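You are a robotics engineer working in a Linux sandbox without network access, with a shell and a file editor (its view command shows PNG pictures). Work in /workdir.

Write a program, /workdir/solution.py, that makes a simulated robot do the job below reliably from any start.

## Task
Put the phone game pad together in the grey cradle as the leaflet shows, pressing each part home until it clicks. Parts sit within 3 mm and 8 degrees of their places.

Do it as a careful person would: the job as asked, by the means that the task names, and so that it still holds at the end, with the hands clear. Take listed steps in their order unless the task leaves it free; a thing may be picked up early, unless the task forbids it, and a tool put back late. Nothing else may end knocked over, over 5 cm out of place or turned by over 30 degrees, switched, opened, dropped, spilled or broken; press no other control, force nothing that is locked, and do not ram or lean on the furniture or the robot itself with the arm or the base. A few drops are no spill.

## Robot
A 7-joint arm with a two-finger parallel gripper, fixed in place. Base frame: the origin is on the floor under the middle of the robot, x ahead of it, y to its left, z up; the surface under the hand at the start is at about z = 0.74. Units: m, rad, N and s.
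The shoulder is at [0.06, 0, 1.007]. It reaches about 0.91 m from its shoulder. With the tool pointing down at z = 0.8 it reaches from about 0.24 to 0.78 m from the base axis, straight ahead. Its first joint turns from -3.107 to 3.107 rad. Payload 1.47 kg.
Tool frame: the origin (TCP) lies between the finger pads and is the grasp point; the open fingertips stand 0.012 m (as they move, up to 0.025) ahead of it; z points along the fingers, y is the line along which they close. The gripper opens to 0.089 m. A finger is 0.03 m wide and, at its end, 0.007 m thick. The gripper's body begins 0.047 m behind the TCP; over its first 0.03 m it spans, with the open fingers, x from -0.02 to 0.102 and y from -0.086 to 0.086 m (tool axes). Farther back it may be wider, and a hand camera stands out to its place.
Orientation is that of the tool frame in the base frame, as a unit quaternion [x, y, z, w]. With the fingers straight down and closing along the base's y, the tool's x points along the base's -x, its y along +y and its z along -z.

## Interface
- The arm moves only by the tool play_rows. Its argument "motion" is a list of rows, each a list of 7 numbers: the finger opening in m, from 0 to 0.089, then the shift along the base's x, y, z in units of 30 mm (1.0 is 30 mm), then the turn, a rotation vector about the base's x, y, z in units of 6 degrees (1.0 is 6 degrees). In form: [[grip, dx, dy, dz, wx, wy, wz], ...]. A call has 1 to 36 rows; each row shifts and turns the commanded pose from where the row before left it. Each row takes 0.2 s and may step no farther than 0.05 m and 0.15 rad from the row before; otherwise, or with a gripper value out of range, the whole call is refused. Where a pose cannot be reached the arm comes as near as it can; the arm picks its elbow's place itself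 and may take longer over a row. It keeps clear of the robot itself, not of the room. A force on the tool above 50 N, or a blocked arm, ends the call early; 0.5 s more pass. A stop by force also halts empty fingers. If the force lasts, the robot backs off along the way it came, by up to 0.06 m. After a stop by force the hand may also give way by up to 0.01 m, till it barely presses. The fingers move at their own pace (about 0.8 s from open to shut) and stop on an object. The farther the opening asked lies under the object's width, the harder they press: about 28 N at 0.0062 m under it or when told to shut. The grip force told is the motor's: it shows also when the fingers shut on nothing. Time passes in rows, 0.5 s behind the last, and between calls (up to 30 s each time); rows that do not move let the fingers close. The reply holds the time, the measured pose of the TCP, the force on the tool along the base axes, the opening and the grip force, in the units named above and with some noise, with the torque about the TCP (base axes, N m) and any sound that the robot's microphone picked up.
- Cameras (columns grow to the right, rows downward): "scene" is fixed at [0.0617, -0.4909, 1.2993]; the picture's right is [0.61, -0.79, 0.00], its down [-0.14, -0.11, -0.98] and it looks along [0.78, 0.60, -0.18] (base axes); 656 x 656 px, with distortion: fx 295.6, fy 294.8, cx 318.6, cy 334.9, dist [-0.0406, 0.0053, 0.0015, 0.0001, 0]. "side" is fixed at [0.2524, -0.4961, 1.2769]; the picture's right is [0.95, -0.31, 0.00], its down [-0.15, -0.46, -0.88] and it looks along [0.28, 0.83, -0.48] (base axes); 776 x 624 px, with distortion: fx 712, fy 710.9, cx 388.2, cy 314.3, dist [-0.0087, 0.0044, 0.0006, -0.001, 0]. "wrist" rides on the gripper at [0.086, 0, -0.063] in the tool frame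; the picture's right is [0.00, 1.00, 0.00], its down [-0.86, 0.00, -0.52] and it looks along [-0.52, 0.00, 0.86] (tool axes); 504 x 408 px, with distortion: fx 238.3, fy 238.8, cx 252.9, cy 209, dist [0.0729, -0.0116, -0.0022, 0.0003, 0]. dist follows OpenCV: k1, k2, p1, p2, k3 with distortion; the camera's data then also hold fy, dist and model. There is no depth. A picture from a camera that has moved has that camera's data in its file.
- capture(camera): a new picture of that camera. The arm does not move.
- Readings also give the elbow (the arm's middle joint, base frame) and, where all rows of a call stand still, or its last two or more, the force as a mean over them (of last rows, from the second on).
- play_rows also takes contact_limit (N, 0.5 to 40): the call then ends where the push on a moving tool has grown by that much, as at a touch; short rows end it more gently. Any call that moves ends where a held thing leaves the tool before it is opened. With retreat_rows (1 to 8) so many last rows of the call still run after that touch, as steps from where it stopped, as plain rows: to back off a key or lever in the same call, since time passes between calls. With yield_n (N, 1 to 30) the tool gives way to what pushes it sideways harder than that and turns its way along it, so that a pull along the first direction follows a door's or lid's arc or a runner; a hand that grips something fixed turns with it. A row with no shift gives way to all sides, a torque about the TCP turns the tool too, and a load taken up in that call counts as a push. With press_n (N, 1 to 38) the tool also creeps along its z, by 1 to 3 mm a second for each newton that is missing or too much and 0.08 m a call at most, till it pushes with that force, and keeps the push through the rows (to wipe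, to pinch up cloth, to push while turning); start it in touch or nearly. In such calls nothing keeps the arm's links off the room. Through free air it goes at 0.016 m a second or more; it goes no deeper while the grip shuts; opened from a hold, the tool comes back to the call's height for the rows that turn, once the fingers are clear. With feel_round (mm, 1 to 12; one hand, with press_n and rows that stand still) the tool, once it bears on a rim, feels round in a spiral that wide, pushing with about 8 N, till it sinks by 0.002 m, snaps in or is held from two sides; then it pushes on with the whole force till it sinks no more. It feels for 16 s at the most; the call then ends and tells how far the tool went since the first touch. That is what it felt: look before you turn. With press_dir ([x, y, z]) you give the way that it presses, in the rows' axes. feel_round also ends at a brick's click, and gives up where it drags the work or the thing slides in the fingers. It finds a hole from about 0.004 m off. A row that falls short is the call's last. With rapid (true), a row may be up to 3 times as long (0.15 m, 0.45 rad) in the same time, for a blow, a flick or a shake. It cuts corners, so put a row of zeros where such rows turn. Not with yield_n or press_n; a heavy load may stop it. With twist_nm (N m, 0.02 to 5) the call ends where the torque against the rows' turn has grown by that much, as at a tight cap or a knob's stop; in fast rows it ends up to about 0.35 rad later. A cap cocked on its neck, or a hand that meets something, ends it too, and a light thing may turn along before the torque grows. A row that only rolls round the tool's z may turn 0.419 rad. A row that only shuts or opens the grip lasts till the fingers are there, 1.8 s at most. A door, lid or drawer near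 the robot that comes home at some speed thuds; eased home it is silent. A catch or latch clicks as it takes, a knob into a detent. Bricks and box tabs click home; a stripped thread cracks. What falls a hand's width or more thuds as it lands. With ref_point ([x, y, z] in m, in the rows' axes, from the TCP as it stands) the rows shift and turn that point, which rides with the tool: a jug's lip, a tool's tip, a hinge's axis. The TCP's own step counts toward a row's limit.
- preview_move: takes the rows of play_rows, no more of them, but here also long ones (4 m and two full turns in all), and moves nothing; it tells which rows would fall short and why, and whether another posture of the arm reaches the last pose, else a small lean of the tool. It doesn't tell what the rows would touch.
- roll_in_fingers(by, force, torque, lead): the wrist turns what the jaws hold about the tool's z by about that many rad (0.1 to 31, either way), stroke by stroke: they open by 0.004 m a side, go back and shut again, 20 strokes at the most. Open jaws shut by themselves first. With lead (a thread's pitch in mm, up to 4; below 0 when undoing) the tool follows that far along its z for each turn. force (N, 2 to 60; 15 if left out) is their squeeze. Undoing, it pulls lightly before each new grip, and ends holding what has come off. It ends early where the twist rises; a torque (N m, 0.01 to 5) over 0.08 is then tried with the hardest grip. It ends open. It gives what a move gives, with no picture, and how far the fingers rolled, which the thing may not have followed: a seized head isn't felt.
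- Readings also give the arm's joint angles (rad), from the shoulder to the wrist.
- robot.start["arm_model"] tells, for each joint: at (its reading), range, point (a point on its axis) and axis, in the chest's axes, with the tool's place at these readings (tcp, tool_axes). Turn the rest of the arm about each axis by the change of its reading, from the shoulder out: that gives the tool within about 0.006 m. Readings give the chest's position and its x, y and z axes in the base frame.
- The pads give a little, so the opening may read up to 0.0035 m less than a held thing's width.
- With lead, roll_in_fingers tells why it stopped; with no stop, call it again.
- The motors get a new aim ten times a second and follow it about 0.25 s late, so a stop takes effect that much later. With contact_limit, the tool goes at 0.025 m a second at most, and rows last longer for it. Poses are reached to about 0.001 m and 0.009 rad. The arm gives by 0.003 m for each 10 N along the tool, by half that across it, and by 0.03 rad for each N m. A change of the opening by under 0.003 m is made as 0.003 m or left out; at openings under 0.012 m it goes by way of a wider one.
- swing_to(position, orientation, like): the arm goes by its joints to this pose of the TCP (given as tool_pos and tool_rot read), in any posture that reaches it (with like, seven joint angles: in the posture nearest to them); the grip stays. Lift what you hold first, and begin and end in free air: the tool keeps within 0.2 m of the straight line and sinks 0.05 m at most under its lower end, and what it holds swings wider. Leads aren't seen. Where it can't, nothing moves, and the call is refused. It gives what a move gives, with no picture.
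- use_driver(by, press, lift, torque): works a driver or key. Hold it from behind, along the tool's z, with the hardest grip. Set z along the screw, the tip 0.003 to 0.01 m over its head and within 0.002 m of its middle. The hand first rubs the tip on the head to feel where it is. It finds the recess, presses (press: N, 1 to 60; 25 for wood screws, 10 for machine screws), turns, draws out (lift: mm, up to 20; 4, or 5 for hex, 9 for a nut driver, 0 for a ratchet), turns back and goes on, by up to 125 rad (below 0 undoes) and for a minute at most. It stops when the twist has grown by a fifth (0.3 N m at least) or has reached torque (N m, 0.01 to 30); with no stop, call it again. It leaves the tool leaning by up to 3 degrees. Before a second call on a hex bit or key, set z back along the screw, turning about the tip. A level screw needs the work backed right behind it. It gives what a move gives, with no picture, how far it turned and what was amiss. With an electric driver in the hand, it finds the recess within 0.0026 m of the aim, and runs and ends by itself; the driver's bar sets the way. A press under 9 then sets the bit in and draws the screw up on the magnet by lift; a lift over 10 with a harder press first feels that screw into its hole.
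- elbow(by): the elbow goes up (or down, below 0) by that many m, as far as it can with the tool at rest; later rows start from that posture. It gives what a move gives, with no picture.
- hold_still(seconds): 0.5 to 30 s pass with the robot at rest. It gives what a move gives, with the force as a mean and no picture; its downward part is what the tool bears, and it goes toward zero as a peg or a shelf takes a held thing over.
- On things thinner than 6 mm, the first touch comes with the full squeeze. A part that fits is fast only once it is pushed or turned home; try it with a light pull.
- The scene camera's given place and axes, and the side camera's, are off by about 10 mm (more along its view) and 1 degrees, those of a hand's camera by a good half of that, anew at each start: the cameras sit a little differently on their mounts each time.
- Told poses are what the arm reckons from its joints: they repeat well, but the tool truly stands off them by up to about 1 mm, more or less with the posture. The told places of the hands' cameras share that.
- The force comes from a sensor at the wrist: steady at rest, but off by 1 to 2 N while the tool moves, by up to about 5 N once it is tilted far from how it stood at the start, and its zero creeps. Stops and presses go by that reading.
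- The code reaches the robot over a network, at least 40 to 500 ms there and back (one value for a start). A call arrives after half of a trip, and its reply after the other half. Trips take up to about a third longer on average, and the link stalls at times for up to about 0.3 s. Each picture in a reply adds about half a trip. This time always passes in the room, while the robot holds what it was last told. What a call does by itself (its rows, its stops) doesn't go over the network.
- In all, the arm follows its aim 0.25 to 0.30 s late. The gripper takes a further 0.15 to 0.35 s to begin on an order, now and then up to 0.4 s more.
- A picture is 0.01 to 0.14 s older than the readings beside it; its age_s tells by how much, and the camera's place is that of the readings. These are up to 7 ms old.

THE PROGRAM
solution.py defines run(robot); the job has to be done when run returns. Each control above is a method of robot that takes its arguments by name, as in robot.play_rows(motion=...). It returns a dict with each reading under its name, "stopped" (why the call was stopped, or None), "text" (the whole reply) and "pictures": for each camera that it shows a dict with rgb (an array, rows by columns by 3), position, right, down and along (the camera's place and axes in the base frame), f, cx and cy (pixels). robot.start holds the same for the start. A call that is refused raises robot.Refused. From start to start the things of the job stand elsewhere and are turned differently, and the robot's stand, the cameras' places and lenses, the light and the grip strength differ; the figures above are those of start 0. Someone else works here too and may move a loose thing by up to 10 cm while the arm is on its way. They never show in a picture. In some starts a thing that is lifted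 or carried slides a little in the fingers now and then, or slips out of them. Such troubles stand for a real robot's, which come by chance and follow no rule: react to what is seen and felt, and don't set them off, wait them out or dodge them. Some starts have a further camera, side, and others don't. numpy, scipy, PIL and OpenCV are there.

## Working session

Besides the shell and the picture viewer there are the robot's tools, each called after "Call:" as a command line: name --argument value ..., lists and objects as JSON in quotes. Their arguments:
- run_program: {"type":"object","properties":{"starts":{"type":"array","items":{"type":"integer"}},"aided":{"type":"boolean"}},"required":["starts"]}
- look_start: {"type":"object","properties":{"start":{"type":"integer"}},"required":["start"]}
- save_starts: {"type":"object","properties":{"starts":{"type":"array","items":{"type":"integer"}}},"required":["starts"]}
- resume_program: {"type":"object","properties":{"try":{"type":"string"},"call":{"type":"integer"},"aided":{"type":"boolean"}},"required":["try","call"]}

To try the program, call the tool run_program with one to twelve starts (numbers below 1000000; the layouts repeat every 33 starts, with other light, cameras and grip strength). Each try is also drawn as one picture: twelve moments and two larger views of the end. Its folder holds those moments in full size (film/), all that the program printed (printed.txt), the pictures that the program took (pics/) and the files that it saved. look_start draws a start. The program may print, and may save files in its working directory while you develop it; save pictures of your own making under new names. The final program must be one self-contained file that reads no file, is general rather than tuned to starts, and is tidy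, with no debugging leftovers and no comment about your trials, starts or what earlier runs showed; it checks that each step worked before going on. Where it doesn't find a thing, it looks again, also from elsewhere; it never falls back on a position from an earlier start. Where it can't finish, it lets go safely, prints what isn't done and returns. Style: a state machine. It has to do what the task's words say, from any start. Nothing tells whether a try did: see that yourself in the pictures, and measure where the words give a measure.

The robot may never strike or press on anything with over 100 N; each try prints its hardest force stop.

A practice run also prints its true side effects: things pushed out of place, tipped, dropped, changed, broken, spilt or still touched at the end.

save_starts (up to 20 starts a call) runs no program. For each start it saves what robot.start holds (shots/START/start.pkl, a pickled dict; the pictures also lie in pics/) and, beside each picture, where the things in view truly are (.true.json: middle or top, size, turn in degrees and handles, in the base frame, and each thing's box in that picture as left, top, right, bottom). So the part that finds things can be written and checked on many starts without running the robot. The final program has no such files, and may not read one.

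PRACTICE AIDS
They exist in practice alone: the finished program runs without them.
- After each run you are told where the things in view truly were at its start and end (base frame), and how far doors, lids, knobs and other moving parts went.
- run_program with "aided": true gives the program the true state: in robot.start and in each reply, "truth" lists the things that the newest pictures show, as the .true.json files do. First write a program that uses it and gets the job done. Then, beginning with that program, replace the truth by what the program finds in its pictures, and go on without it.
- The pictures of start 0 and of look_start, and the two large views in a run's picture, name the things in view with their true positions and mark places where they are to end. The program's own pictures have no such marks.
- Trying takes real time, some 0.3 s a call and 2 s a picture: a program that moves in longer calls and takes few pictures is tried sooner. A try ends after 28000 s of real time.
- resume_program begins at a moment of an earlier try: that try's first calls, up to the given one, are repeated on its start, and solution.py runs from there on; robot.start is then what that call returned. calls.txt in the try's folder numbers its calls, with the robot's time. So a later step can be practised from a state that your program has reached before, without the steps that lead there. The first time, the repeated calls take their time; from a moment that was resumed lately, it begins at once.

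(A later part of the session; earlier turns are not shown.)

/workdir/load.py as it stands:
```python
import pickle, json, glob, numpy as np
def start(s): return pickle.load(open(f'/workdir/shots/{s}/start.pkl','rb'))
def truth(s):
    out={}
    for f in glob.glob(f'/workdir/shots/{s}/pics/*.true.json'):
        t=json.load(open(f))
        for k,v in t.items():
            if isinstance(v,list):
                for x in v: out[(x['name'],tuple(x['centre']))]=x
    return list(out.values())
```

```bash
cd /workdir; mkdir -p v; python3 - <<'E'
from load import *
import cv2
ims=[]
for s in range(33):
    d=start(s)
    im=d['pictures']['side']['rgb'][:,:,::-1]
    im=cv2.resize(im,(388,312),interpolation=cv2.INTER_AREA).copy()
    cv2.putText(im,str(s),(5,20),0,0.7,(0,0,255),2)
    ims.append(im)
while len(ims)%5: ims.append(ims[0]*0)
g=np.vstack([np.hstack(ims[i:i+5]) for i in range(0,35,5)])
cv2.imwrite('v/all_side_a.png',g[:312*4]);cv2.imwrite('v/all_side_b.png',g[312*4:])
im=start(1)['pictures']['side']['rgb'][:,:,::-1]
cv2.imwrite('v/a.png',cv2.resize(im[80:500,150:680],None,fx=3,fy=3,interpolation=cv2.INTER_CUBIC))
for s in range(33):
    p=start(s)['pictures']
    print(s,p['side']['position'],p['side']['along'],p['side']['f'],p['side']['rgb'].shape,p['scene']['position'],p['scene']['along'],p['wrist']['f'],p['wrist']['rgb'].shape)
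E
```

```text
0 [ 0.2524 -0.4961  1.2769] [ 0.2751  0.8335 -0.4791] 712.0 (624, 776, 3) [ 0.0617 -0.4909  1.2993] [ 0.7778  0.6022 -0.1802] 238.3 (408, 504, 3)
1 [-0.3558  0.1736  1.1913] [ 0.5729 -0.7296 -0.3735] 831.8 (624, 776, 3) [ 0.0544 -0.5002  1.4476] [ 0.2938 -0.0171 -0.9557] 238.3 (408, 504, 3)
2 [-0.0951 -0.5589  1.1113] [ 0.6844  0.6803 -0.2621] 794.9 (624, 776, 3) [ 0.2261 -0.489   1.2936] [ 0.4032  0.7285 -0.5538] 238.3 (408, 504, 3)
3 [-0.1163 -0.592   1.0548] [ 0.7596  0.619  -0.1997] 785.7 (624, 776, 3) [ 0.2288 -0.6404  1.2943] [ 0.5839  0.6316 -0.5101] 238.3 (408, 504, 3)
4 [ 0.143  -0.5121  1.288 ] [ 0.4876  0.7315 -0.4767] 782.0 (624, 776, 3) [ 0.2256 -0.4906  1.4516] [ 0.3668  0.6225 -0.6914] 238.3 (408, 504, 3)
5 [ 0.2017 -0.799   1.1311] [ 0.2858  0.9025 -0.3222] 724.3 (624, 776, 3) [ 0.0582 -0.6398  1.2944] [ 0.5447  0.6703 -0.504 ] 238.3 (408, 504, 3)
6 [ 0.1141 -0.5323  1.1675] [ 0.4643  0.813  -0.3515] 689.6 (624, 776, 3) [0.3993 0.494  1.2886] [-0.0441 -0.4029 -0.9142] 238.3 (408, 504, 3)
7 [ 0.0871 -0.627   1.1137] [ 0.4977  0.8155 -0.2955] 782.3 (624, 776, 3) [ 0.2298 -0.4921  1.2936] [ 0.6459  0.5231 -0.556 ] 238.3 (408, 504, 3)
8 [ 0.149  -0.5912  1.1371] [ 0.3824  0.873  -0.3027] 670.5 (624, 776, 3) [0.2276 0.4951 1.2899] [ 0.5078 -0.3261 -0.7974] 238.3 (408, 504, 3)
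9 [ 0.1945 -0.456   1.1543] [ 0.3781  0.854  -0.3574] 779.4 (624, 776, 3) [0.061  0.494  1.2936] [ 0.7321 -0.3961 -0.5542] 238.3 (408, 504, 3)
10 [-0.0633 -0.5093  1.1891] [ 0.6331  0.6606 -0.4033] 758.7 (624, 776, 3) [ 0.2266 -0.4893  1.294 ] [ 0.4335  0.709  -0.5563] 238.3 (408, 504, 3)
11 [ 0.1502 -0.5158  1.1152] [ 0.4835  0.8203 -0.3054] 820.4 (624, 776, 3) [ 0.3997 -0.6383  1.2929] [-0.0256  0.776  -0.6303] 238.3 (408, 504, 3)
12 [-0.0222 -0.4549  1.2482] [ 0.6249  0.6079 -0.49  ] 830.5 (624, 776, 3) [0.4036 0.4927 1.2892] [ 0.2415 -0.4808 -0.8429] 238.3 (408, 504, 3)
13 [-0.0543 -0.4577  1.1904] [ 0.6753  0.6492 -0.3499] 831.8 (624, 776, 3) [ 0.0567 -0.6383  1.2955] [ 0.4435  0.7713 -0.4566] 238.3 (408, 504, 3)
14 [-0.0938 -0.3767  1.2886] [ 0.7111  0.5437 -0.4457] 831.8 (624, 776, 3) [ 0.4022 -0.4882  1.2925] [ 0.1446  0.7699 -0.6215] 238.3 (408, 504, 3)
15 [ 0.3438 -0.6318  1.1704] [ 0.2061  0.8958 -0.3937] 745.5 (624, 776, 3) [ 0.0567 -0.6384  1.455 ] [ 0.4471  0.7651 -0.4633] 238.3 (408, 504, 3)
16 [-0.2018 -0.5761  1.0599] [ 0.7981  0.5649 -0.2095] 831.8 (624, 776, 3) [ 0.0597 -0.6415  1.2942] [ 0.6431  0.5682 -0.5133] 238.3 (408, 504, 3)
17 [ 0.0905 -0.6682  1.0966] [ 0.4851  0.8375 -0.2516] 691.7 (624, 776, 3) [ 0.0564 -0.6376  1.4561] [ 0.4219  0.8205 -0.3857] 238.3 (408, 504, 3)
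18 [-0.0578 -0.6941  1.1257] [ 0.6889  0.6671 -0.2838] 831.8 (624, 776, 3) [ 0.398  -0.4942  1.4481] [-0.1272  0.3809 -0.9158] 238.3 (408, 504, 3)
19 [ 0.3451 -0.919   1.1552] [ 0.2476  0.8986 -0.3622] 771.5 (624, 776, 3) [ 0.059  -0.6415  1.2933] [ 0.5906  0.5654 -0.5758] 238.3 (408, 504, 3)
20 [ 0.3606 -0.7564  1.1049] [ 0.0848  0.9454 -0.3146] 676.3 (624, 776, 3) [ 0.0605 -0.4907  1.2966] [ 0.6975  0.6175 -0.3635] 238.3 (408, 504, 3)
21 [-0.2123 -0.5375  1.055 ] [ 0.9085  0.3464 -0.2337] 759.2 (624, 776, 3) [0.2265 0.4876 1.2964] [ 0.4305 -0.8234 -0.3698] 238.3 (408, 504, 3)
22 [ 0.9931 -0.3281  1.1715] [-0.5907  0.7105 -0.3825] 620.8 (624, 776, 3) [ 0.2193 -0.4878  1.293 ] [-0.0485  0.8028 -0.5942] 238.3 (408, 504, 3)
23 [-0.1403 -0.5053  1.1389] [ 0.74    0.6137 -0.2752] 780.8 (624, 776, 3) [ 0.402  -0.4916  1.4497] [ 0.1343  0.5581 -0.8189] 238.3 (408, 504, 3)
24 [-0.3757  0.1773  1.2342] [ 0.6055 -0.6847 -0.4055] 811.9 (624, 776, 3) [ 0.2183 -0.6436  1.2885] [-0.1139  0.4267 -0.8972] 238.3 (408, 504, 3)
25 [ 0.1693 -0.5742  1.123 ] [ 0.3608  0.886  -0.2912] 701.3 (624, 776, 3) [ 0.2235 -0.6364  1.4569] [ 0.2319  0.9027 -0.3625] 238.3 (408, 504, 3)
26 [ 0.1357 -0.5492  1.0594] [ 0.4799  0.8505 -0.2152] 733.1 (624, 776, 3) [0.0587 0.4947 1.4513] [ 0.5743 -0.356  -0.7372] 238.3 (408, 504, 3)
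27 [-0.0925 -0.4497  1.0883] [ 0.7063  0.6641 -0.245 ] 831.8 (624, 776, 3) [ 0.4002 -0.6359  1.297 ] [ 0.0141  0.9322 -0.3617] 238.3 (408, 504, 3)
28 [-0.103  -0.4186  1.1793] [ 0.7424  0.5803 -0.3348] 831.8 (624, 776, 3) [ 0.2259 -0.6417  1.4513] [ 0.3968  0.5494 -0.7353] 238.3 (408, 504, 3)
29 [ 0.0844 -0.7462  1.1297] [ 0.5182  0.7993 -0.3043] 770.7 (624, 776, 3) [ 0.0598 -0.6402  1.296 ] [ 0.6489  0.6503 -0.395 ] 238.3 (408, 504, 3)
30 [ 0.0962 -1.0249  1.4361] [ 0.3155  0.8436 -0.4344] 831.8 (624, 776, 3) [ 0.0575 -0.4883  1.2964] [ 0.493   0.7718 -0.4016] 238.3 (408, 504, 3)
31 [ 0.0114 -0.603   1.2379] [ 0.5176  0.7418 -0.4264] 781.1 (624, 776, 3) [ 0.2211 -0.6369  1.2946] [ 0.0784  0.8674 -0.4914] 238.3 (408, 504, 3)
32 [-0.5428 -0.3209  1.1904] [ 0.8907 -0.1073 -0.4418] 684.2 (624, 776, 3) [ 0.3963 -0.5008  1.4474] [-0.2476 -0.0544 -0.9673] 238.3 (408, 504, 3)
```

View /workdir/v/all_side_a.png

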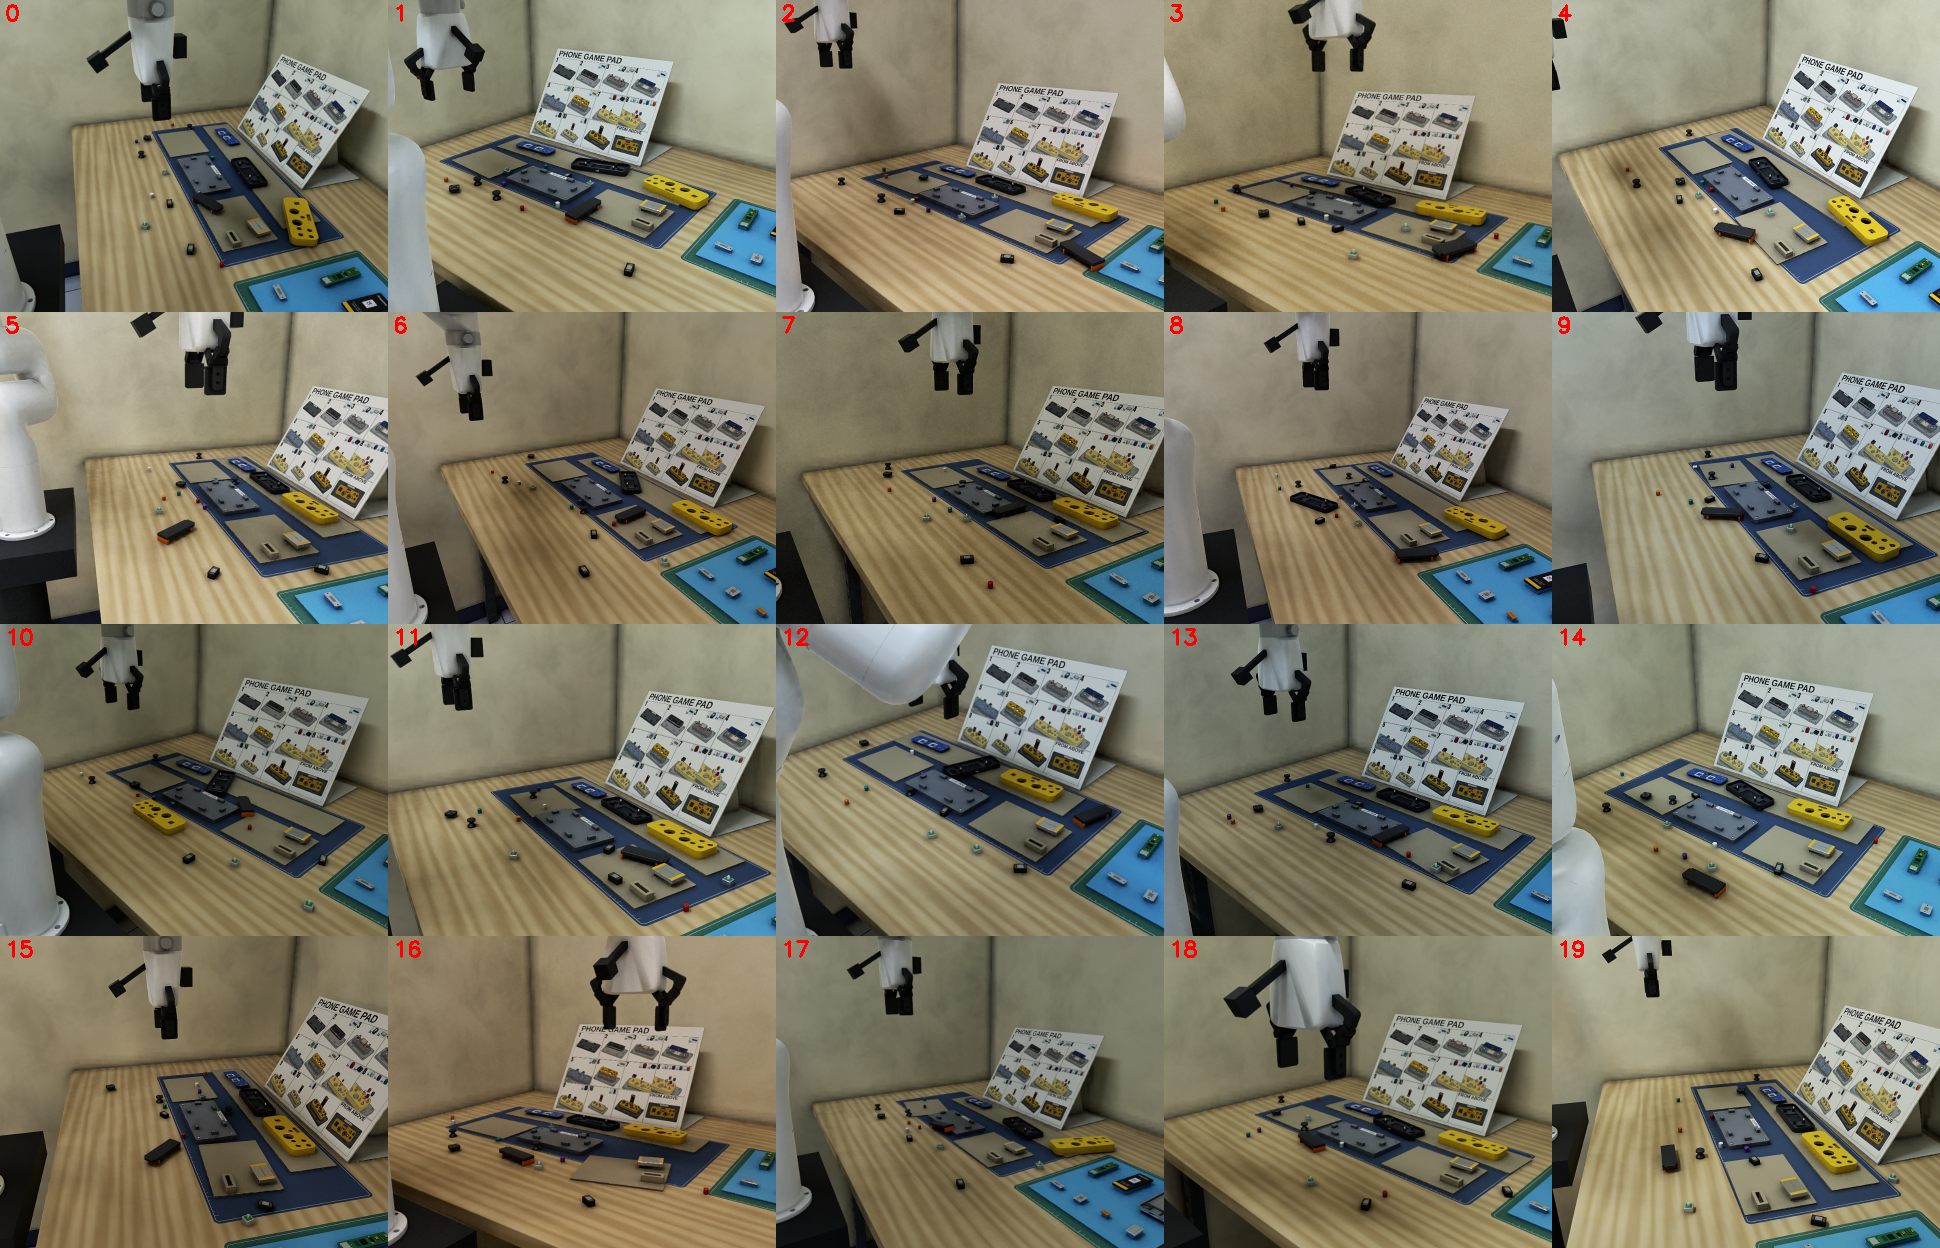

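View /workdir/v/a.png

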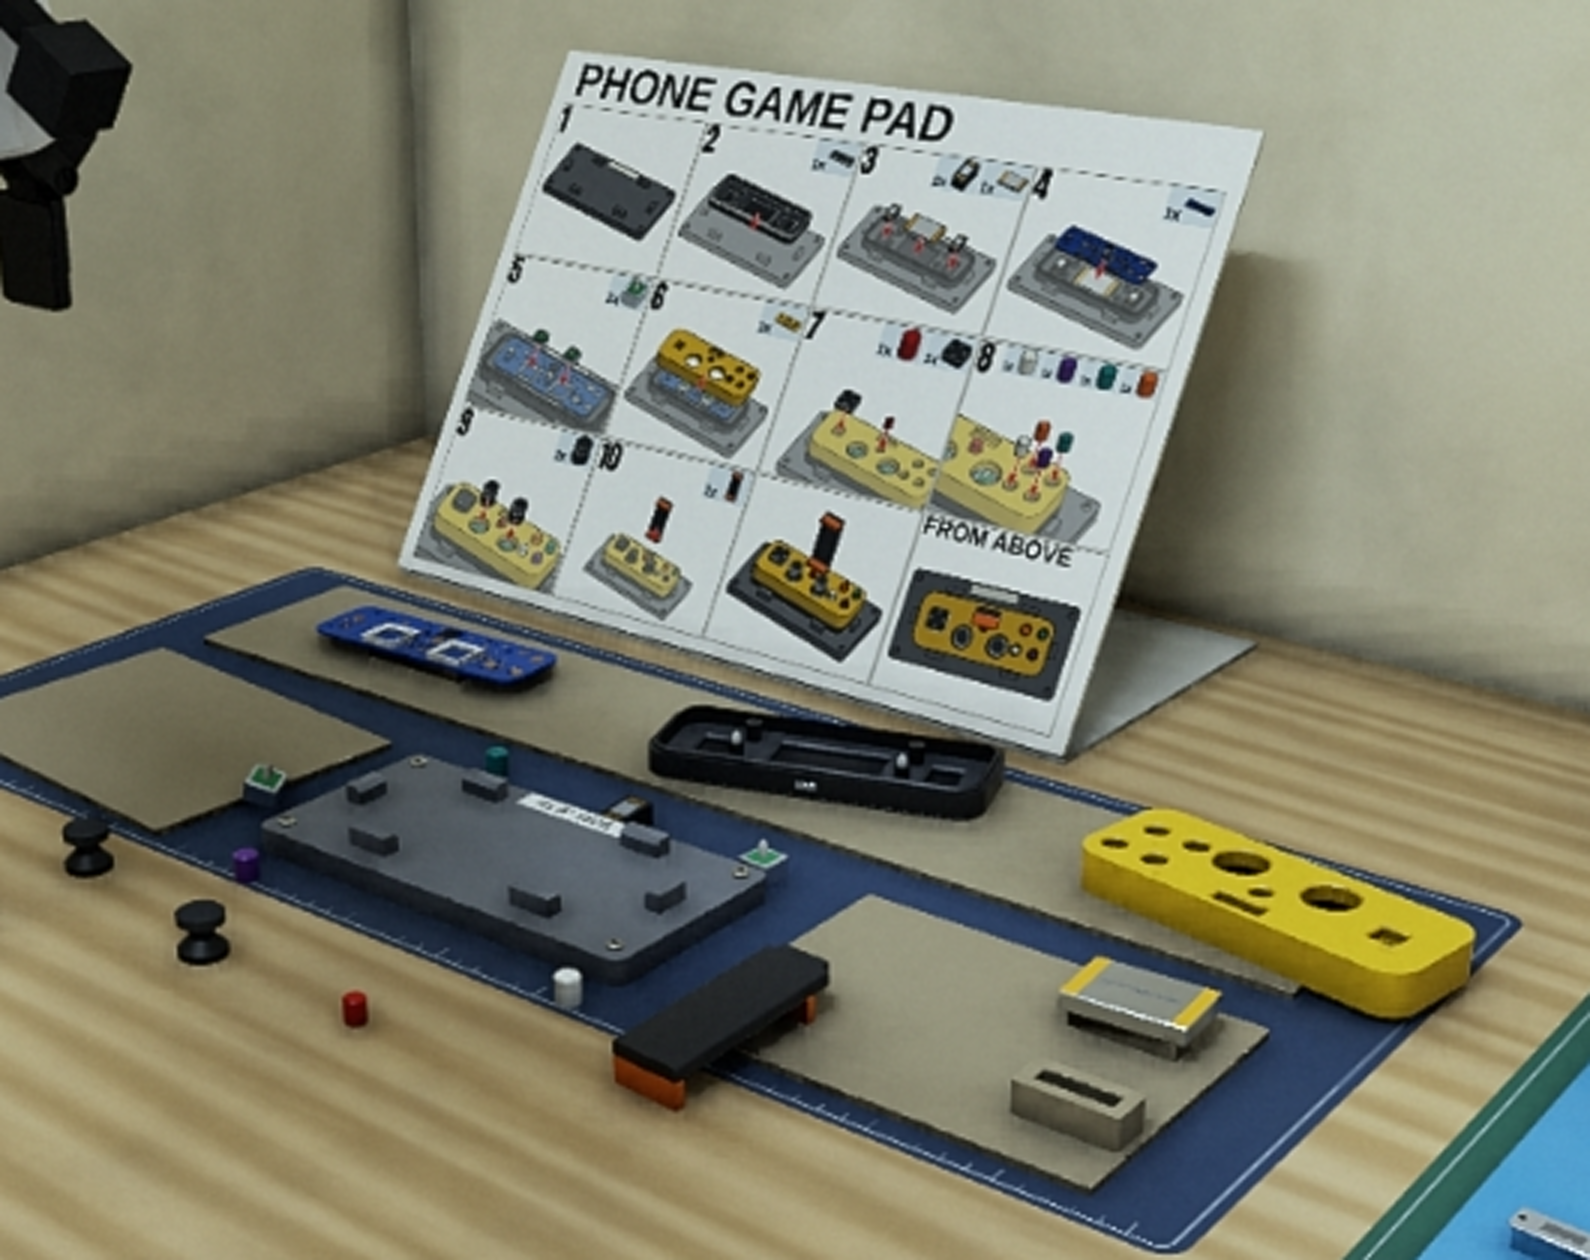

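```bash
cd /workdir; cat > cam.py <<'E'
import numpy as np, cv2
def K(p): return np.array([[p['f'],0,p['cx']],[0,p.get('fy',p['f']),p['cy']],[0,0,1.]])
def Rc(p): return np.array([p['right'],p['down'],p['along']],float).T
def ray(p,uv):
    n=cv2.undistortPoints(np.array(uv,float).reshape(-1,1,2),K(p),np.array(p['dist'],float)).reshape(-1,2)
    return np.c_[n,np.ones(len(n))]@Rc(p).T
def hit(p,uv,z):
    d=ray(p,uv); o=np.array(p['position']); return o+d*((z-o[2])/d[:,2:3])
def proj(p,X):
    c=(np.array(X,float).reshape(-1,3)-p['position'])@Rc(p)
    return cv2.projectPoints(c,np.zeros(3),np.zeros(3),K(p),np.array(p['dist'],float))[0].reshape(-1,2)
def tri(ps,uvs):
    A=np.zeros((3,3));b=np.zeros(3)
    for p,uv in zip(ps,uvs):
        d=ray(p,uv)[0];d/=np.linalg.norm(d);M=np.eye(3)-np.outer(d,d);A+=M;b+=M@np.array(p['position'])
    return np.linalg.solve(A,b)
E
python3 - <<'E'
from load import *; from cam import *
P=start(0)['pictures']
print(hit(P['side'],[(609,377),(477,255)],0.74))
print(tri([P['side'],P['scene']],[(741,182),(319,354)]),tri([P['side'],P['scene']],[(563,108),(247,340)]))
print(hit(P['wrist'],[(278,305),(470,305)],0.74))
print(hit(P['wrist'],[(315,205),(405,205),(314,247),(398,247),(293,212),(217,214)],0.752))
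E
```

```text
[[0.78955011 0.17528796 0.74      ]
 [0.78973749 0.60510287 0.74      ]]
[0.9282519  0.17330862 1.01346125] [0.94676067 0.62440775 1.00825335]
[[0.7912993  0.16323722 0.74      ]
 [0.77609392 0.5973834  0.74      ]]
[[0.50516967 0.21193443 0.752     ]
 [0.50528905 0.36500618 0.752     ]
 [0.60073678 0.2228082  0.752     ]
 [0.5987818  0.38209895 0.752     ]
 [0.51976684 0.17460955 0.752     ]
 [0.52438756 0.03721348 0.752     ]]
```

```bash
cd /workdir; cat > explore_head.py <<'E'
import numpy as np, pickle, time
from scipy.spatial.transform import Rotation as Rot
CAM=np.array([0.086,0,-0.063])
def down(yaw,pitch=0.0):
    """yaw: direction in which the camera looks; pitch>0 tilts fingers forward"""
    R0=np.array([[-1,0,0],[0,1,0],[0,0,-1.]])
    return Rot.from_euler('z',yaw).as_matrix()@Rot.from_euler('y',-pitch).as_matrix()@R0
class Arm:
    def __init__(s,robot):
        s.r=robot; s.last=robot.start; s.g=0.089; s.log=[]
    @property
    def p(s): return np.array(s.last['tool_pos'])
    @property
    def R(s): return Rot.from_quat(s.last['tool_rot']).as_matrix()
    def rows(s,p,R,step=0.045,rstep=0.14):
        d=np.array(p)-s.p; w=Rot.from_matrix(R@s.R.T).as_rotvec()
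        n=int(max(1,np.ceil(np.linalg.norm(d)/step),np.ceil(np.linalg.norm(w)/rstep)))
        return [[s.g,*(d/n/0.03),*(np.degrees(w)/n/6)] for _ in range(n)]
    def go(s,p,R,step=0.045,**k):
        rows=s.rows(p,R,step)
        for i in range(0,len(rows),36):
            s.last=s.r.play_rows(motion=[[float(x) for x in r] for r in rows[i:i+36]],**k)
            if s.last['stopped']: print('stopped',s.last['stopped']); break
        e=np.linalg.norm(s.p-p)
        if e>0.003: print('off',e,p,s.last['text'])
        return s.last
    def grip(s,g):
        s.g=g; s.last=s.r.play_rows(motion=[[g,0,0,0,0,0,0]]); return s.last
    def snap(s,tag,cam='wrist'):
        r=s.r.capture(camera=cam)
        s.log.append((tag,r)); return r
    def save(s):
        pickle.dump(s.log,open('log.pkl','wb'))
E
cat explore_head.py - > solution.py <<'E'
def run(robot):
    a=Arm(robot)
    print([m for m in dir(robot) if not m.startswith('_')])
    print(len(robot.start['truth']), robot.start['truth'])
    n=np.array([-0.875,0,0.486]); up=np.array([0.486,0,0.875])
    r=a.go([0.6,0.0,1.0],down(0,0.52))
    print(r['text'], list(r), list(r['pictures']))
    for j,h in enumerate([0.225,0.14,0.06]):
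        ys=[0.14,0.04,-0.06,-0.16]
        for y in (ys if j%2==0 else ys[::-1]):
            P=np.array([0.785,y,0.74])+up*h
            R=down(0,0.52)
            a.go(P+0.145*n-R@CAM,R)
            r=a.snap(f'leaf{j}_{y}')
    print(r['text'], list(r), list(r['pictures']))
    a.go([0.6,0.0,1.0],down(0,0))
    a.save()
E
python3 - <<'E'
from load import *
for x in truth(19): print(x['name'],x['centre'],x['yaw'],x['tilt'])
from cam import *
P=start(19)['pictures']
import cv2; cv2.imwrite('v/a.png',P['wrist']['rgb'][:,:,::-1])
print(proj(P['side'],[[0.785,-0.23,0.74],[0.935,-0.23,1.01],[0.935,0.2,1.01]])/2)
E
```

```text
pad shell [0.7, -0.07, 0.754] -92.0 0
pouch cell [0.578, -0.367, 0.756] -87.0 0
rumble motor [0.539, -0.249, 0.749] -165.0 0
rumble motor [0.588, -0.453, 0.745] -125.0 0
pad circuit board [0.7, 0.105, 0.754] -87.0 0
stick module [0.779, -0.378, 0.748] -45.0 0
stick module [0.39, -0.363, 0.748] 165.0 0
pad cover [0.7, -0.258, 0.753] -88.0 0
steering key [0.616, 0.155, 0.75] 60.0 0
red button [0.496, 0.001, 0.745] -169.0 0
orange button [0.408, -0.056, 0.746] -34.0 0
teal button [0.424, 0.144, 0.746] -46.0 0
purple button [0.538, -0.193, 0.746] -25.0 0
white button [0.488, -0.158, 0.746] -78.0 0
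thumb cap [0.437, -0.189, 0.749] -27.0 0
thumb cap [0.703, 0.276, 0.749] 58.0 0
[[299.82229395 202.75654883]
 [375.37095346  81.15177695]
 [280.88206904  57.50682181]]
```

Call:
run_program --starts '[19]' --aided true

```text
start 19: the program ran to its end; ended at 27 s after 26 calls; force stops 0; side effects: none; picture: runs/004_start19/film.png
truly, at the start (base frame, m): pad shell middle [0.7, -0.07, 0.754], turned -92.0 degrees; pouch cell middle [0.578, -0.367, 0.756], turned -87.0 degrees; rumble motor middle [0.539, -0.249, 0.749], turned -165.0 degrees; rumble motor middle [0.588, -0.453, 0.745], turned -125.0 degrees; pad circuit board middle [0.7, 0.105, 0.754], turned -87.0 degrees; stick module middle [0.779, -0.378, 0.748], turned -45.0 degrees; stick module middle [0.39, -0.363, 0.748], turned 165.0 degrees; pad cover middle [0.7, -0.258, 0.753], turned -88.0 degrees; steering key middle [0.616, 0.155, 0.75], turned 60.0 degrees; red button middle [0.496, 0.001, 0.745], turned -169.0 degrees; orange button middle [0.408, -0.056, 0.746], turned -34.0 degrees; teal button middle [0.424, 0.144, 0.746], turned -46.0 degrees; purple button middle [0.538, -0.193, 0.746], turned -25.0 degrees; white button middle [0.488, -0.158, 0.746], turned -78.0 degrees; thumb cap middle [0.437, -0.189, 0.749], turned -27.0 degrees; thumb cap middle [0.703, 0.276, 0.749], turned 58.0 degrees
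truly, at the end (base frame, m): pad shell middle [0.7, -0.07, 0.754], turned -92.0 degrees; pouch cell middle [0.578, -0.367, 0.756], turned -87.0 degrees; rumble motor middle [0.539, -0.249, 0.749], turned -165.0 degrees; rumble motor middle [0.588, -0.453, 0.745], turned -125.0 degrees; pad circuit board middle [0.7, 0.105, 0.754], turned -87.0 degrees; stick module middle [0.779, -0.378, 0.748], turned -45.0 degrees; stick module middle [0.39, -0.363, 0.748], turned 165.0 degrees; pad cover middle [0.7, -0.258, 0.753], turned -88.0 degrees; steering key middle [0.616, 0.155, 0.75], turned 60.0 degrees; red button middle [0.496, 0.001, 0.745], turned -169.0 degrees; orange button middle [0.408, -0.056, 0.746], turned -34.0 degrees; teal button middle [0.424, 0.144, 0.746], turned -46.0 degrees; purple button middle [0.538, -0.193, 0.746], turned -25.0 degrees; white button middle [0.488, -0.158, 0.746], turned -78.0 degrees; thumb cap middle [0.437, -0.189, 0.749], turned -27.0 degrees; thumb cap middle [0.703, 0.276, 0.749], turned 58.0 degrees
pos: [0.5997, -0.0001, 0.9998]
tool_rot: [-0.001, 0.967, -0.001, 0.256]
contact_force: [-0.8, 1.2, -0.1]
moment: [-0.15, -0.11, -0.08]
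opening: 0.0887
gripper_force: 0.1
joint angles: [1.314, -0.321, -1.264, 2.229, -0.597, 0.552, -2.717]
elbow: [0.089, -0.088, 1.29]
joints allow a turn about the tool's z of: [6.109, -0.698]
chest position: [-0.0002, 0.0001, 1.0069]
chest axes: [[1.0, 0.0, 0.0], [0.0, 1.0, 0.0], [0.0, 0.0, 1.0]] ['stopped', 'text', 't', 'tool_pos', 'tool_rot', 'contact_force', 'moment', 'opening', 'gripper_force', 'joint angles', 'elbow', "joints allow a turn about the tool's z of", 'chest position', 'chest axes', 'truth', 'pictures'] []
off 0.01625556707059592 [0.8734109  0.14       0.99540408] t: 4.3
tool_pos: [0.8588, 0.1329, 0.996]
tool_rot: [0.0, 0.966, 0.002, 0.258]
contact_force: [-0.7, 0.5, 0.5]
moment: [-0.06, -0.04, -0.03]
opening: 0.0887
gripper_force: 0.0
joint angles: [3.06, -1.164, -2.084, 0.569, -1.145, 1.182, -2.702]
elbow: [0.3421, 0.0232, 1.0992]
out of reach, approached as far as the arm can: row 7 (row 7: joint 1 at its end (1 is at the shoulder); short by 0.017 m and 0.0 rad)
joints allow a turn about the tool's z of: [5.76, -0.349]
chest position: [-0.0002, 0.0001, 1.0069]
chest axes: [[1.0, 0.0, 0.0], [0.0, 1.0, 0.0], [0.0, 0.0, 1.0]]
off 0.08991360351293808 [ 0.8734109  -0.16        0.99540408] t: 9.6
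tool_pos: [0.8719, -0.0701, 0.995]
tool_rot: [0.0, 0.966, 0.0, 0.258]
contact_force: [0.0, 0.2, 0.4]
moment: [-0.02, 0.03, -0.01]
opening: 0.0887
gripper_force: 0.0
joint angles: [2.862, -1.237, -2.018, 0.387, -1.079, 1.199, -3.065]
elbow: [0.3459, -0.0331, 1.081]
out of reach, approached as far as the arm can: row 1 (row 1: joint 7 at its end (1 is at the shoulder); short by 0.023 m and 0.0 rad)
joints allow a turn about the tool's z of: [6.109, 0.0]
chest position: [-0.0002, 0.0001, 1.0069]
chest axes: [[1.0, 0.0, 0.0], [0.0, 1.0, 0.0], [0.0, 0.0, 1.0]]
off 0.0038469721751014157 [ 0.8321009  -0.06        0.92102908] t: 13.9
tool_pos: [0.8316, -0.0638, 0.9207]
tool_rot: [0.002, 0.966, -0.003, 0.257]
contact_force: [-0.5, 0.4, 0.2]
moment: [-0.06, -0.05, -0.03]
opening: 0.0887
gripper_force: 0.1
joint angles: [2.396, -1.299, -1.702, 1.148, -1.485, 1.091, -2.702]
elbow: [0.304, -0.1541, 1.0791]
joints allow a turn about the tool's z of: [5.76, -0.349]
chest position: [-0.0002, 0.0001, 1.0069]
chest axes: [[1.0, 0.0, 0.0], [0.0, 1.0, 0.0], [0.0, 0.0, 1.0]]
taken ['stopped', 'text', 'taken', 'truth', 'pictures'] ['wrist']
```

```bash
cd /workdir; ls -R runs/004_start19 | head -60; cat runs/004_start19/calls.txt | head -8; python3 - <<'E'
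import pickle,cv2,numpy as np
L=pickle.load(open('runs/004_start19/log.pkl','rb'))
ims=[cv2.rotate(r['pictures']['wrist']['rgb'][:,:,::-1],cv2.ROTATE_180) for t,r in L]
order=[0,1,2,3,7,6,5,4,8,9,10,11]
ims=[ims[i] for i in order]
cv2.imwrite('v/a.png',np.vstack([np.hstack(ims[i:i+4]) for i in (0,4,8)]))
E
```

```text
runs/004_start19:
calls.txt
film
film.png
log.pkl
pics
printed.txt
solution.py

runs/004_start19/film:
00_0s.png
01_0s.png
02_6s.png
03_6s.png
04_11s.png
05_11s.png
06_18s.png
07_18s.png
08_23s.png
09_23s.png
10_27s.png
11_27s.png

runs/004_start19/pics:
000_scene.json
000_scene.png
000_side.json
000_side.png
000_wrist.json
000_wrist.png
003_wrist.json
003_wrist.png
006_wrist.json
006_wrist.png
008_wrist.json
008_wrist.png
010_wrist.json
010_wrist.png
013_wrist.json
013_wrist.png
015_wrist.json
015_wrist.png
017_wrist.json
017_wrist.png
020_wrist.json
020_wrist.png
022_wrist.json
022_wrist.png
024_wrist.json
024_wrist.png
027_wrist.json
027_wrist.png
029_wrist.json
029_wrist.png
1 1.9 s play_rows
2 4.3 s play_rows
3 4.5 s capture
4 5.9 s play_rows
5 6.1 s capture
6 8.2 s play_rows
7 8.3 s capture
8 9.6 s play_rows
```

View /workdir/v/a.png

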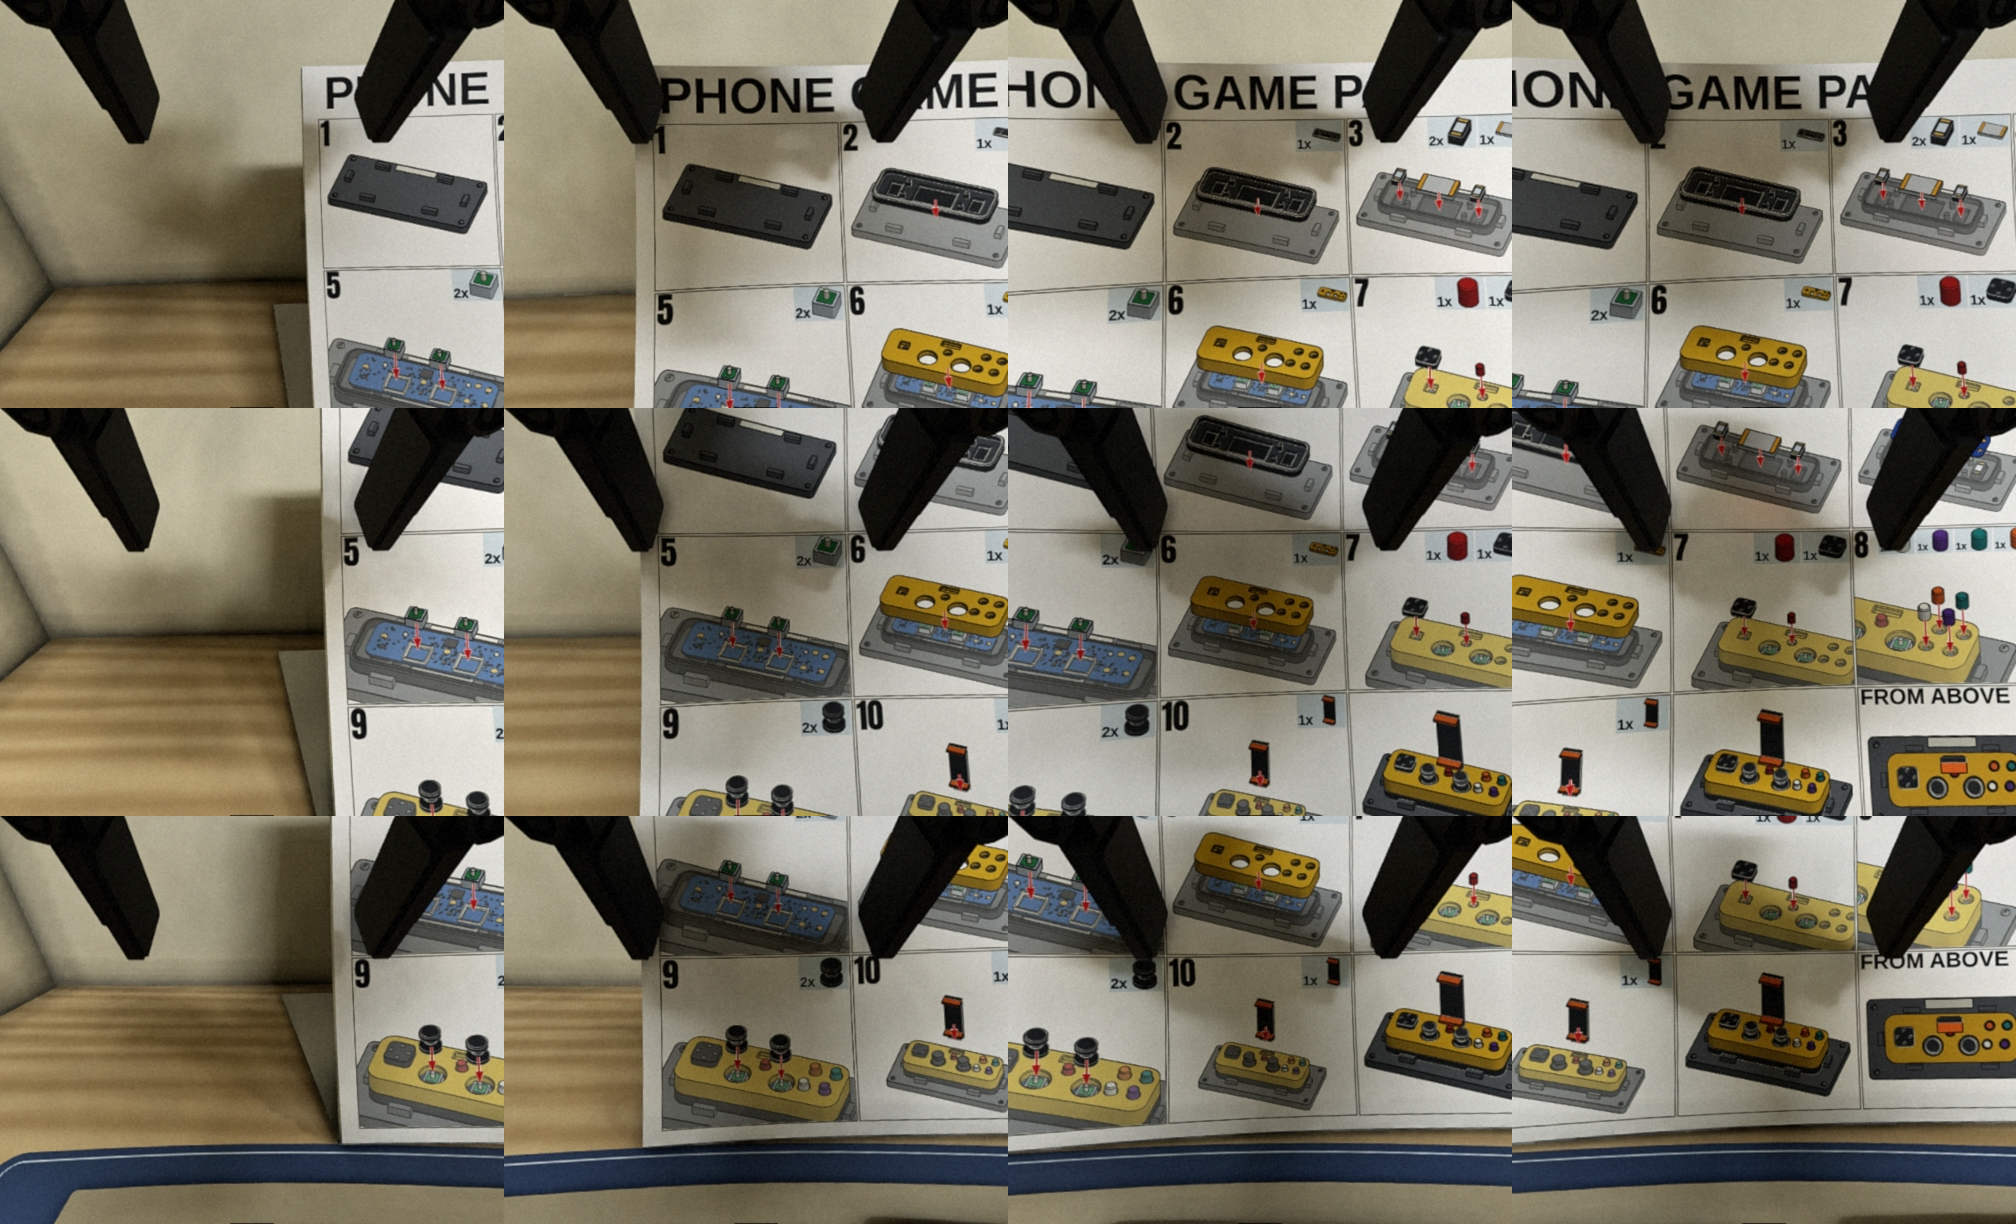

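```bash
cd /workdir; python3 - <<'E'
import pickle,cv2,numpy as np
L=pickle.load(open('runs/004_start19/log.pkl','rb'))
ims=[cv2.rotate(r['pictures']['wrist']['rgb'][:,:,::-1],cv2.ROTATE_180) for t,r in L]
def c(i,x,y,w=170,h=130): return cv2.resize((255*(ims[i][y:y+h,x:x+w]/255.)**0.7).astype(np.uint8),None,fx=3.5,fy=3.5,interpolation=cv2.INTER_CUBIC)
cv2.imwrite('v/a.png',np.vstack([np.hstack([c(2,160,140),c(3,325,130),c(4,334,150)]),np.hstack([c(11,170,145),c(11,334,150),c(10,170,170)])]))
E
cat explore_head.py - > solution.py <<'E'
def run(robot):
    a=Arm(robot)
    T=robot.start['truth']
    print(T[0])
    def view(tag,P,yaw,dist,pitch=0.0,off=0.0):
        R=down(yaw,pitch)
        look=R@np.array([-np.sin(0.546-off),0,np.cos(0.546-off)])
        p=np.array(P)-look*dist-R@CAM
        a.go(p,R)
        a.snap(tag)
    seen=set()
    items=[('cradle',[0.55,-0.11,0.755]),('clip',[0.35,-0.215,0.75]),('holder',[0.52,-0.365,0.755])]
    for x in T:
        if x['name'] in seen or x['name'] in ('teal button','purple button','orange button'): continue
        seen.add(x['name']); items.append((x['name'],x['centre']))
    items.sort(key=lambda t:t[1][1])
    for n,c in items:
        az=np.arctan2(c[1],c[0]-0.06)
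        view(n+'_top',c,az,0.125,0,0.5)
        view(n+'_obl',c,az,0.155,0,0)
        view(n+'_side',c,az+1.3,0.15,0.3,0.15)
    a.go(a.p+[0,0,0.1],a.R)
    a.save()
E
python3 - <<'E'
from load import *
from cam import *
P=start(19)['pictures']
print(hit(P['side'],np.array([[118,220],[100,264],[103,260]])*2,0.755))
print(hit(P['side'],np.array([[1710-1552,1197-936]])*2,0.755))
E
```

```text
[[ 0.3776142  -0.22327705  0.755     ]
 [ 0.33594172 -0.36039687  0.755     ]
 [ 0.34136348 -0.35051676  0.755     ]]
[[ 0.4308774  -0.37806087  0.755     ]]
```

View /workdir/v/a.png

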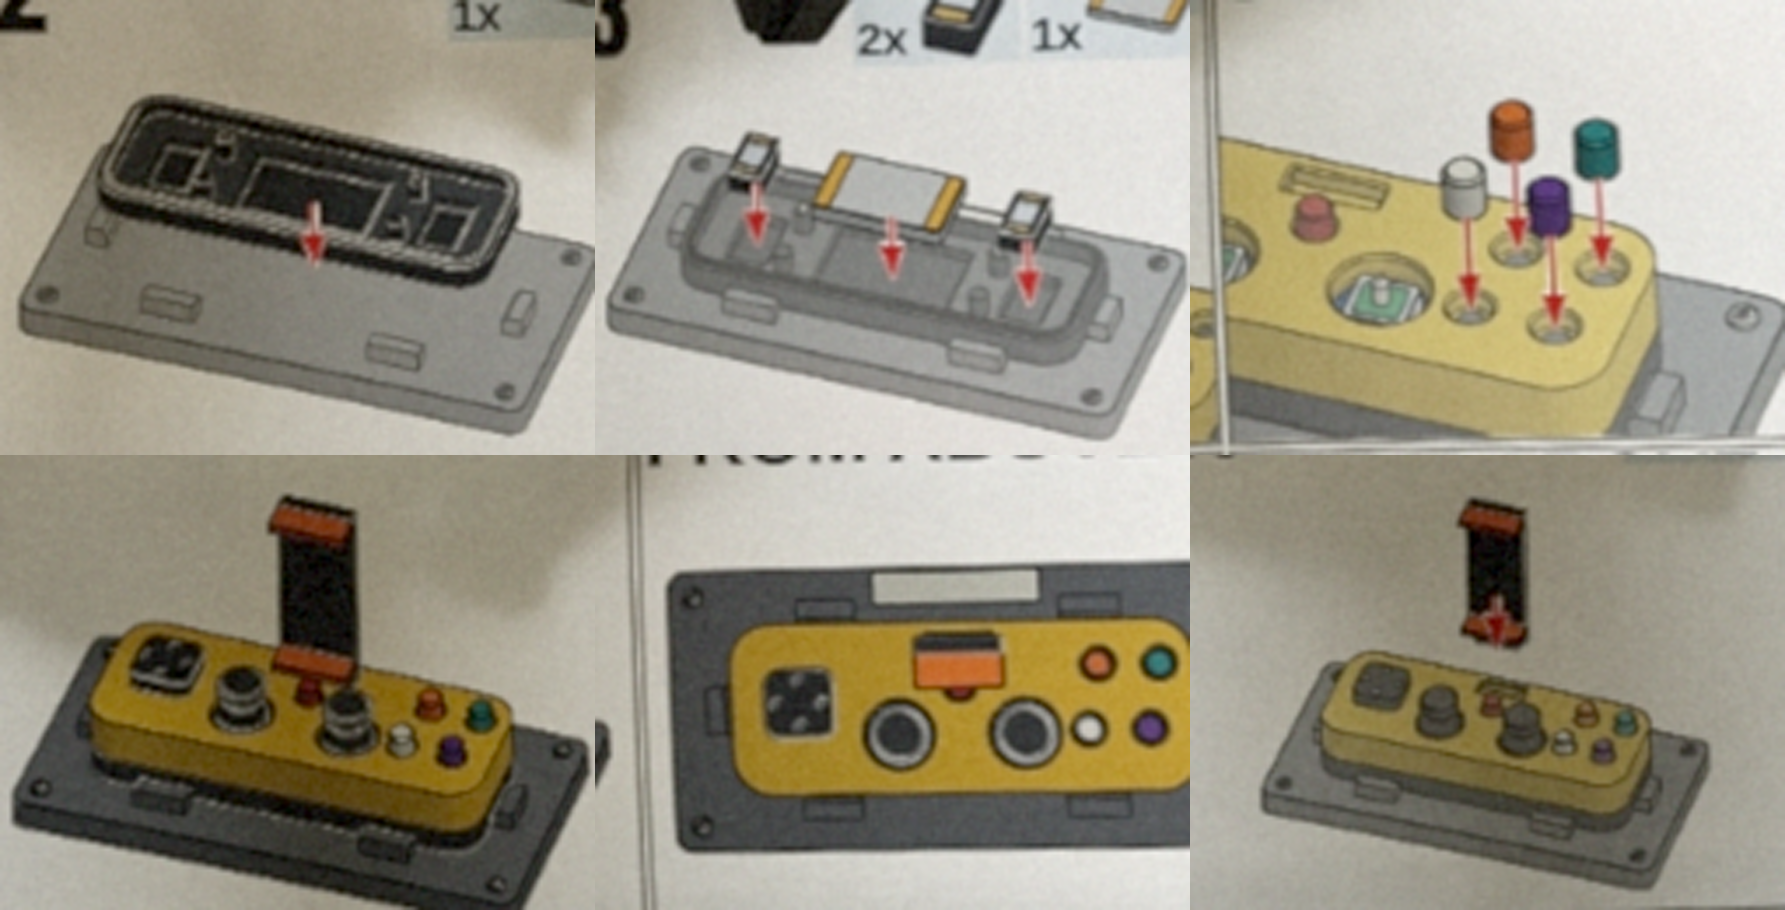

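```bash
cd /workdir; sed -i "s/('clip',\[0.35,-0.215,0.75\])/('clip',[0.378,-0.223,0.75])/; s/view(n+'_top',c,az,0.125,0,0.5)/view(n+'_top',c,az,0.14 if c[0]>0.65 else 0.12,0,0.35)/" solution.py; sed -i "s/if e>0.003: print('off',e,p,s.last\['text'\])/if e>0.003: print('off',round(e,4),p)/" solution.py explore_head.py
```

```text
(no output)
```

Call:
run_program --starts '[19]' --aided true

```text
start 19: the program ran to its end; ended at 75 s after 79 calls; force stops 0; side effects: none; picture: runs/005_start19/film.png
truly, at the start (base frame, m): pad shell middle [0.7, -0.07, 0.754], turned -92.0 degrees; pouch cell middle [0.578, -0.367, 0.756], turned -87.0 degrees; rumble motor middle [0.539, -0.249, 0.749], turned -165.0 degrees; rumble motor middle [0.588, -0.453, 0.745], turned -125.0 degrees; pad circuit board middle [0.7, 0.105, 0.754], turned -87.0 degrees; stick module middle [0.779, -0.378, 0.748], turned -45.0 degrees; stick module middle [0.39, -0.363, 0.748], turned 165.0 degrees; pad cover middle [0.7, -0.258, 0.753], turned -88.0 degrees; steering key middle [0.616, 0.155, 0.75], turned 60.0 degrees; red button middle [0.496, 0.001, 0.745], turned -169.0 degrees; orange button middle [0.408, -0.056, 0.746], turned -34.0 degrees; teal button middle [0.424, 0.144, 0.746], turned -46.0 degrees; purple button middle [0.538, -0.193, 0.746], turned -25.0 degrees; white button middle [0.488, -0.158, 0.746], turned -78.0 degrees; thumb cap middle [0.437, -0.189, 0.749], turned -27.0 degrees; thumb cap middle [0.703, 0.276, 0.749], turned 58.0 degrees
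truly, at the end (base frame, m): pad shell middle [0.7, -0.07, 0.754], turned -92.0 degrees; pouch cell middle [0.578, -0.367, 0.756], turned -87.0 degrees; rumble motor middle [0.539, -0.249, 0.749], turned -165.0 degrees; rumble motor middle [0.588, -0.453, 0.745], turned -125.0 degrees; pad circuit board middle [0.7, 0.105, 0.754], turned -87.0 degrees; stick module middle [0.779, -0.378, 0.748], turned -45.0 degrees; stick module middle [0.39, -0.363, 0.748], turned 165.0 degrees; pad cover middle [0.7, -0.258, 0.753], turned -88.0 degrees; steering key middle [0.616, 0.155, 0.75], turned 60.0 degrees; red button middle [0.496, 0.001, 0.745], turned -169.0 degrees; orange button middle [0.408, -0.056, 0.746], turned -34.0 degrees; teal button middle [0.424, 0.144, 0.746], turned -46.0 degrees; purple button middle [0.538, -0.193, 0.746], turned -25.0 degrees; white button middle [0.488, -0.158, 0.746], turned -78.0 degrees; thumb cap middle [0.437, -0.189, 0.749], turned -27.0 degrees; thumb cap middle [0.703, 0.276, 0.749], turned 58.0 degrees
{'name': 'pad shell', 'centre': [0.7, -0.07, 0.754], 'size': [0.154, 0.058, 0.02], 'yaw': -92.0, 'tilt': 0, 'foot_top_z': [0.744, 0.764]}
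off 0.1813 [ 0.83098853 -0.40533194  0.82231948]
off 0.1373 [ 0.78387946 -0.38056528  0.81746431]
off 0.1197 [ 0.78215427 -0.37464665  0.82834048]
off 0.0068 [ 0.58156931 -0.36409235  0.83634048]
off 0.0066 [ 0.52372198 -0.36229053  0.83534048]
off 0.034 [ 0.75447551 -0.27996044  0.82731948]
off 0.0082 [ 0.70280073 -0.2543462   0.83334048]
off 0.0072 [ 0.5421387  -0.24563208  0.82934048]
off 0.0047 [ 0.38155521 -0.22007513  0.83034048]
off 0.0045 [ 0.44008893 -0.18558637  0.82934048]
off 0.0056 [ 0.49069153 -0.15426502  0.82634048]
off 0.0054 [ 0.55217324 -0.1059415   0.83534048]
off 0.0085 [ 0.7017065  -0.06572423  0.83434048]
off 0.0059 [0.49722132 0.00543878 0.82534048]
off 0.0073 [0.70049707 0.10957682 0.83434048]
off 0.0074 [0.61599504 0.15960373 0.83034048]
```

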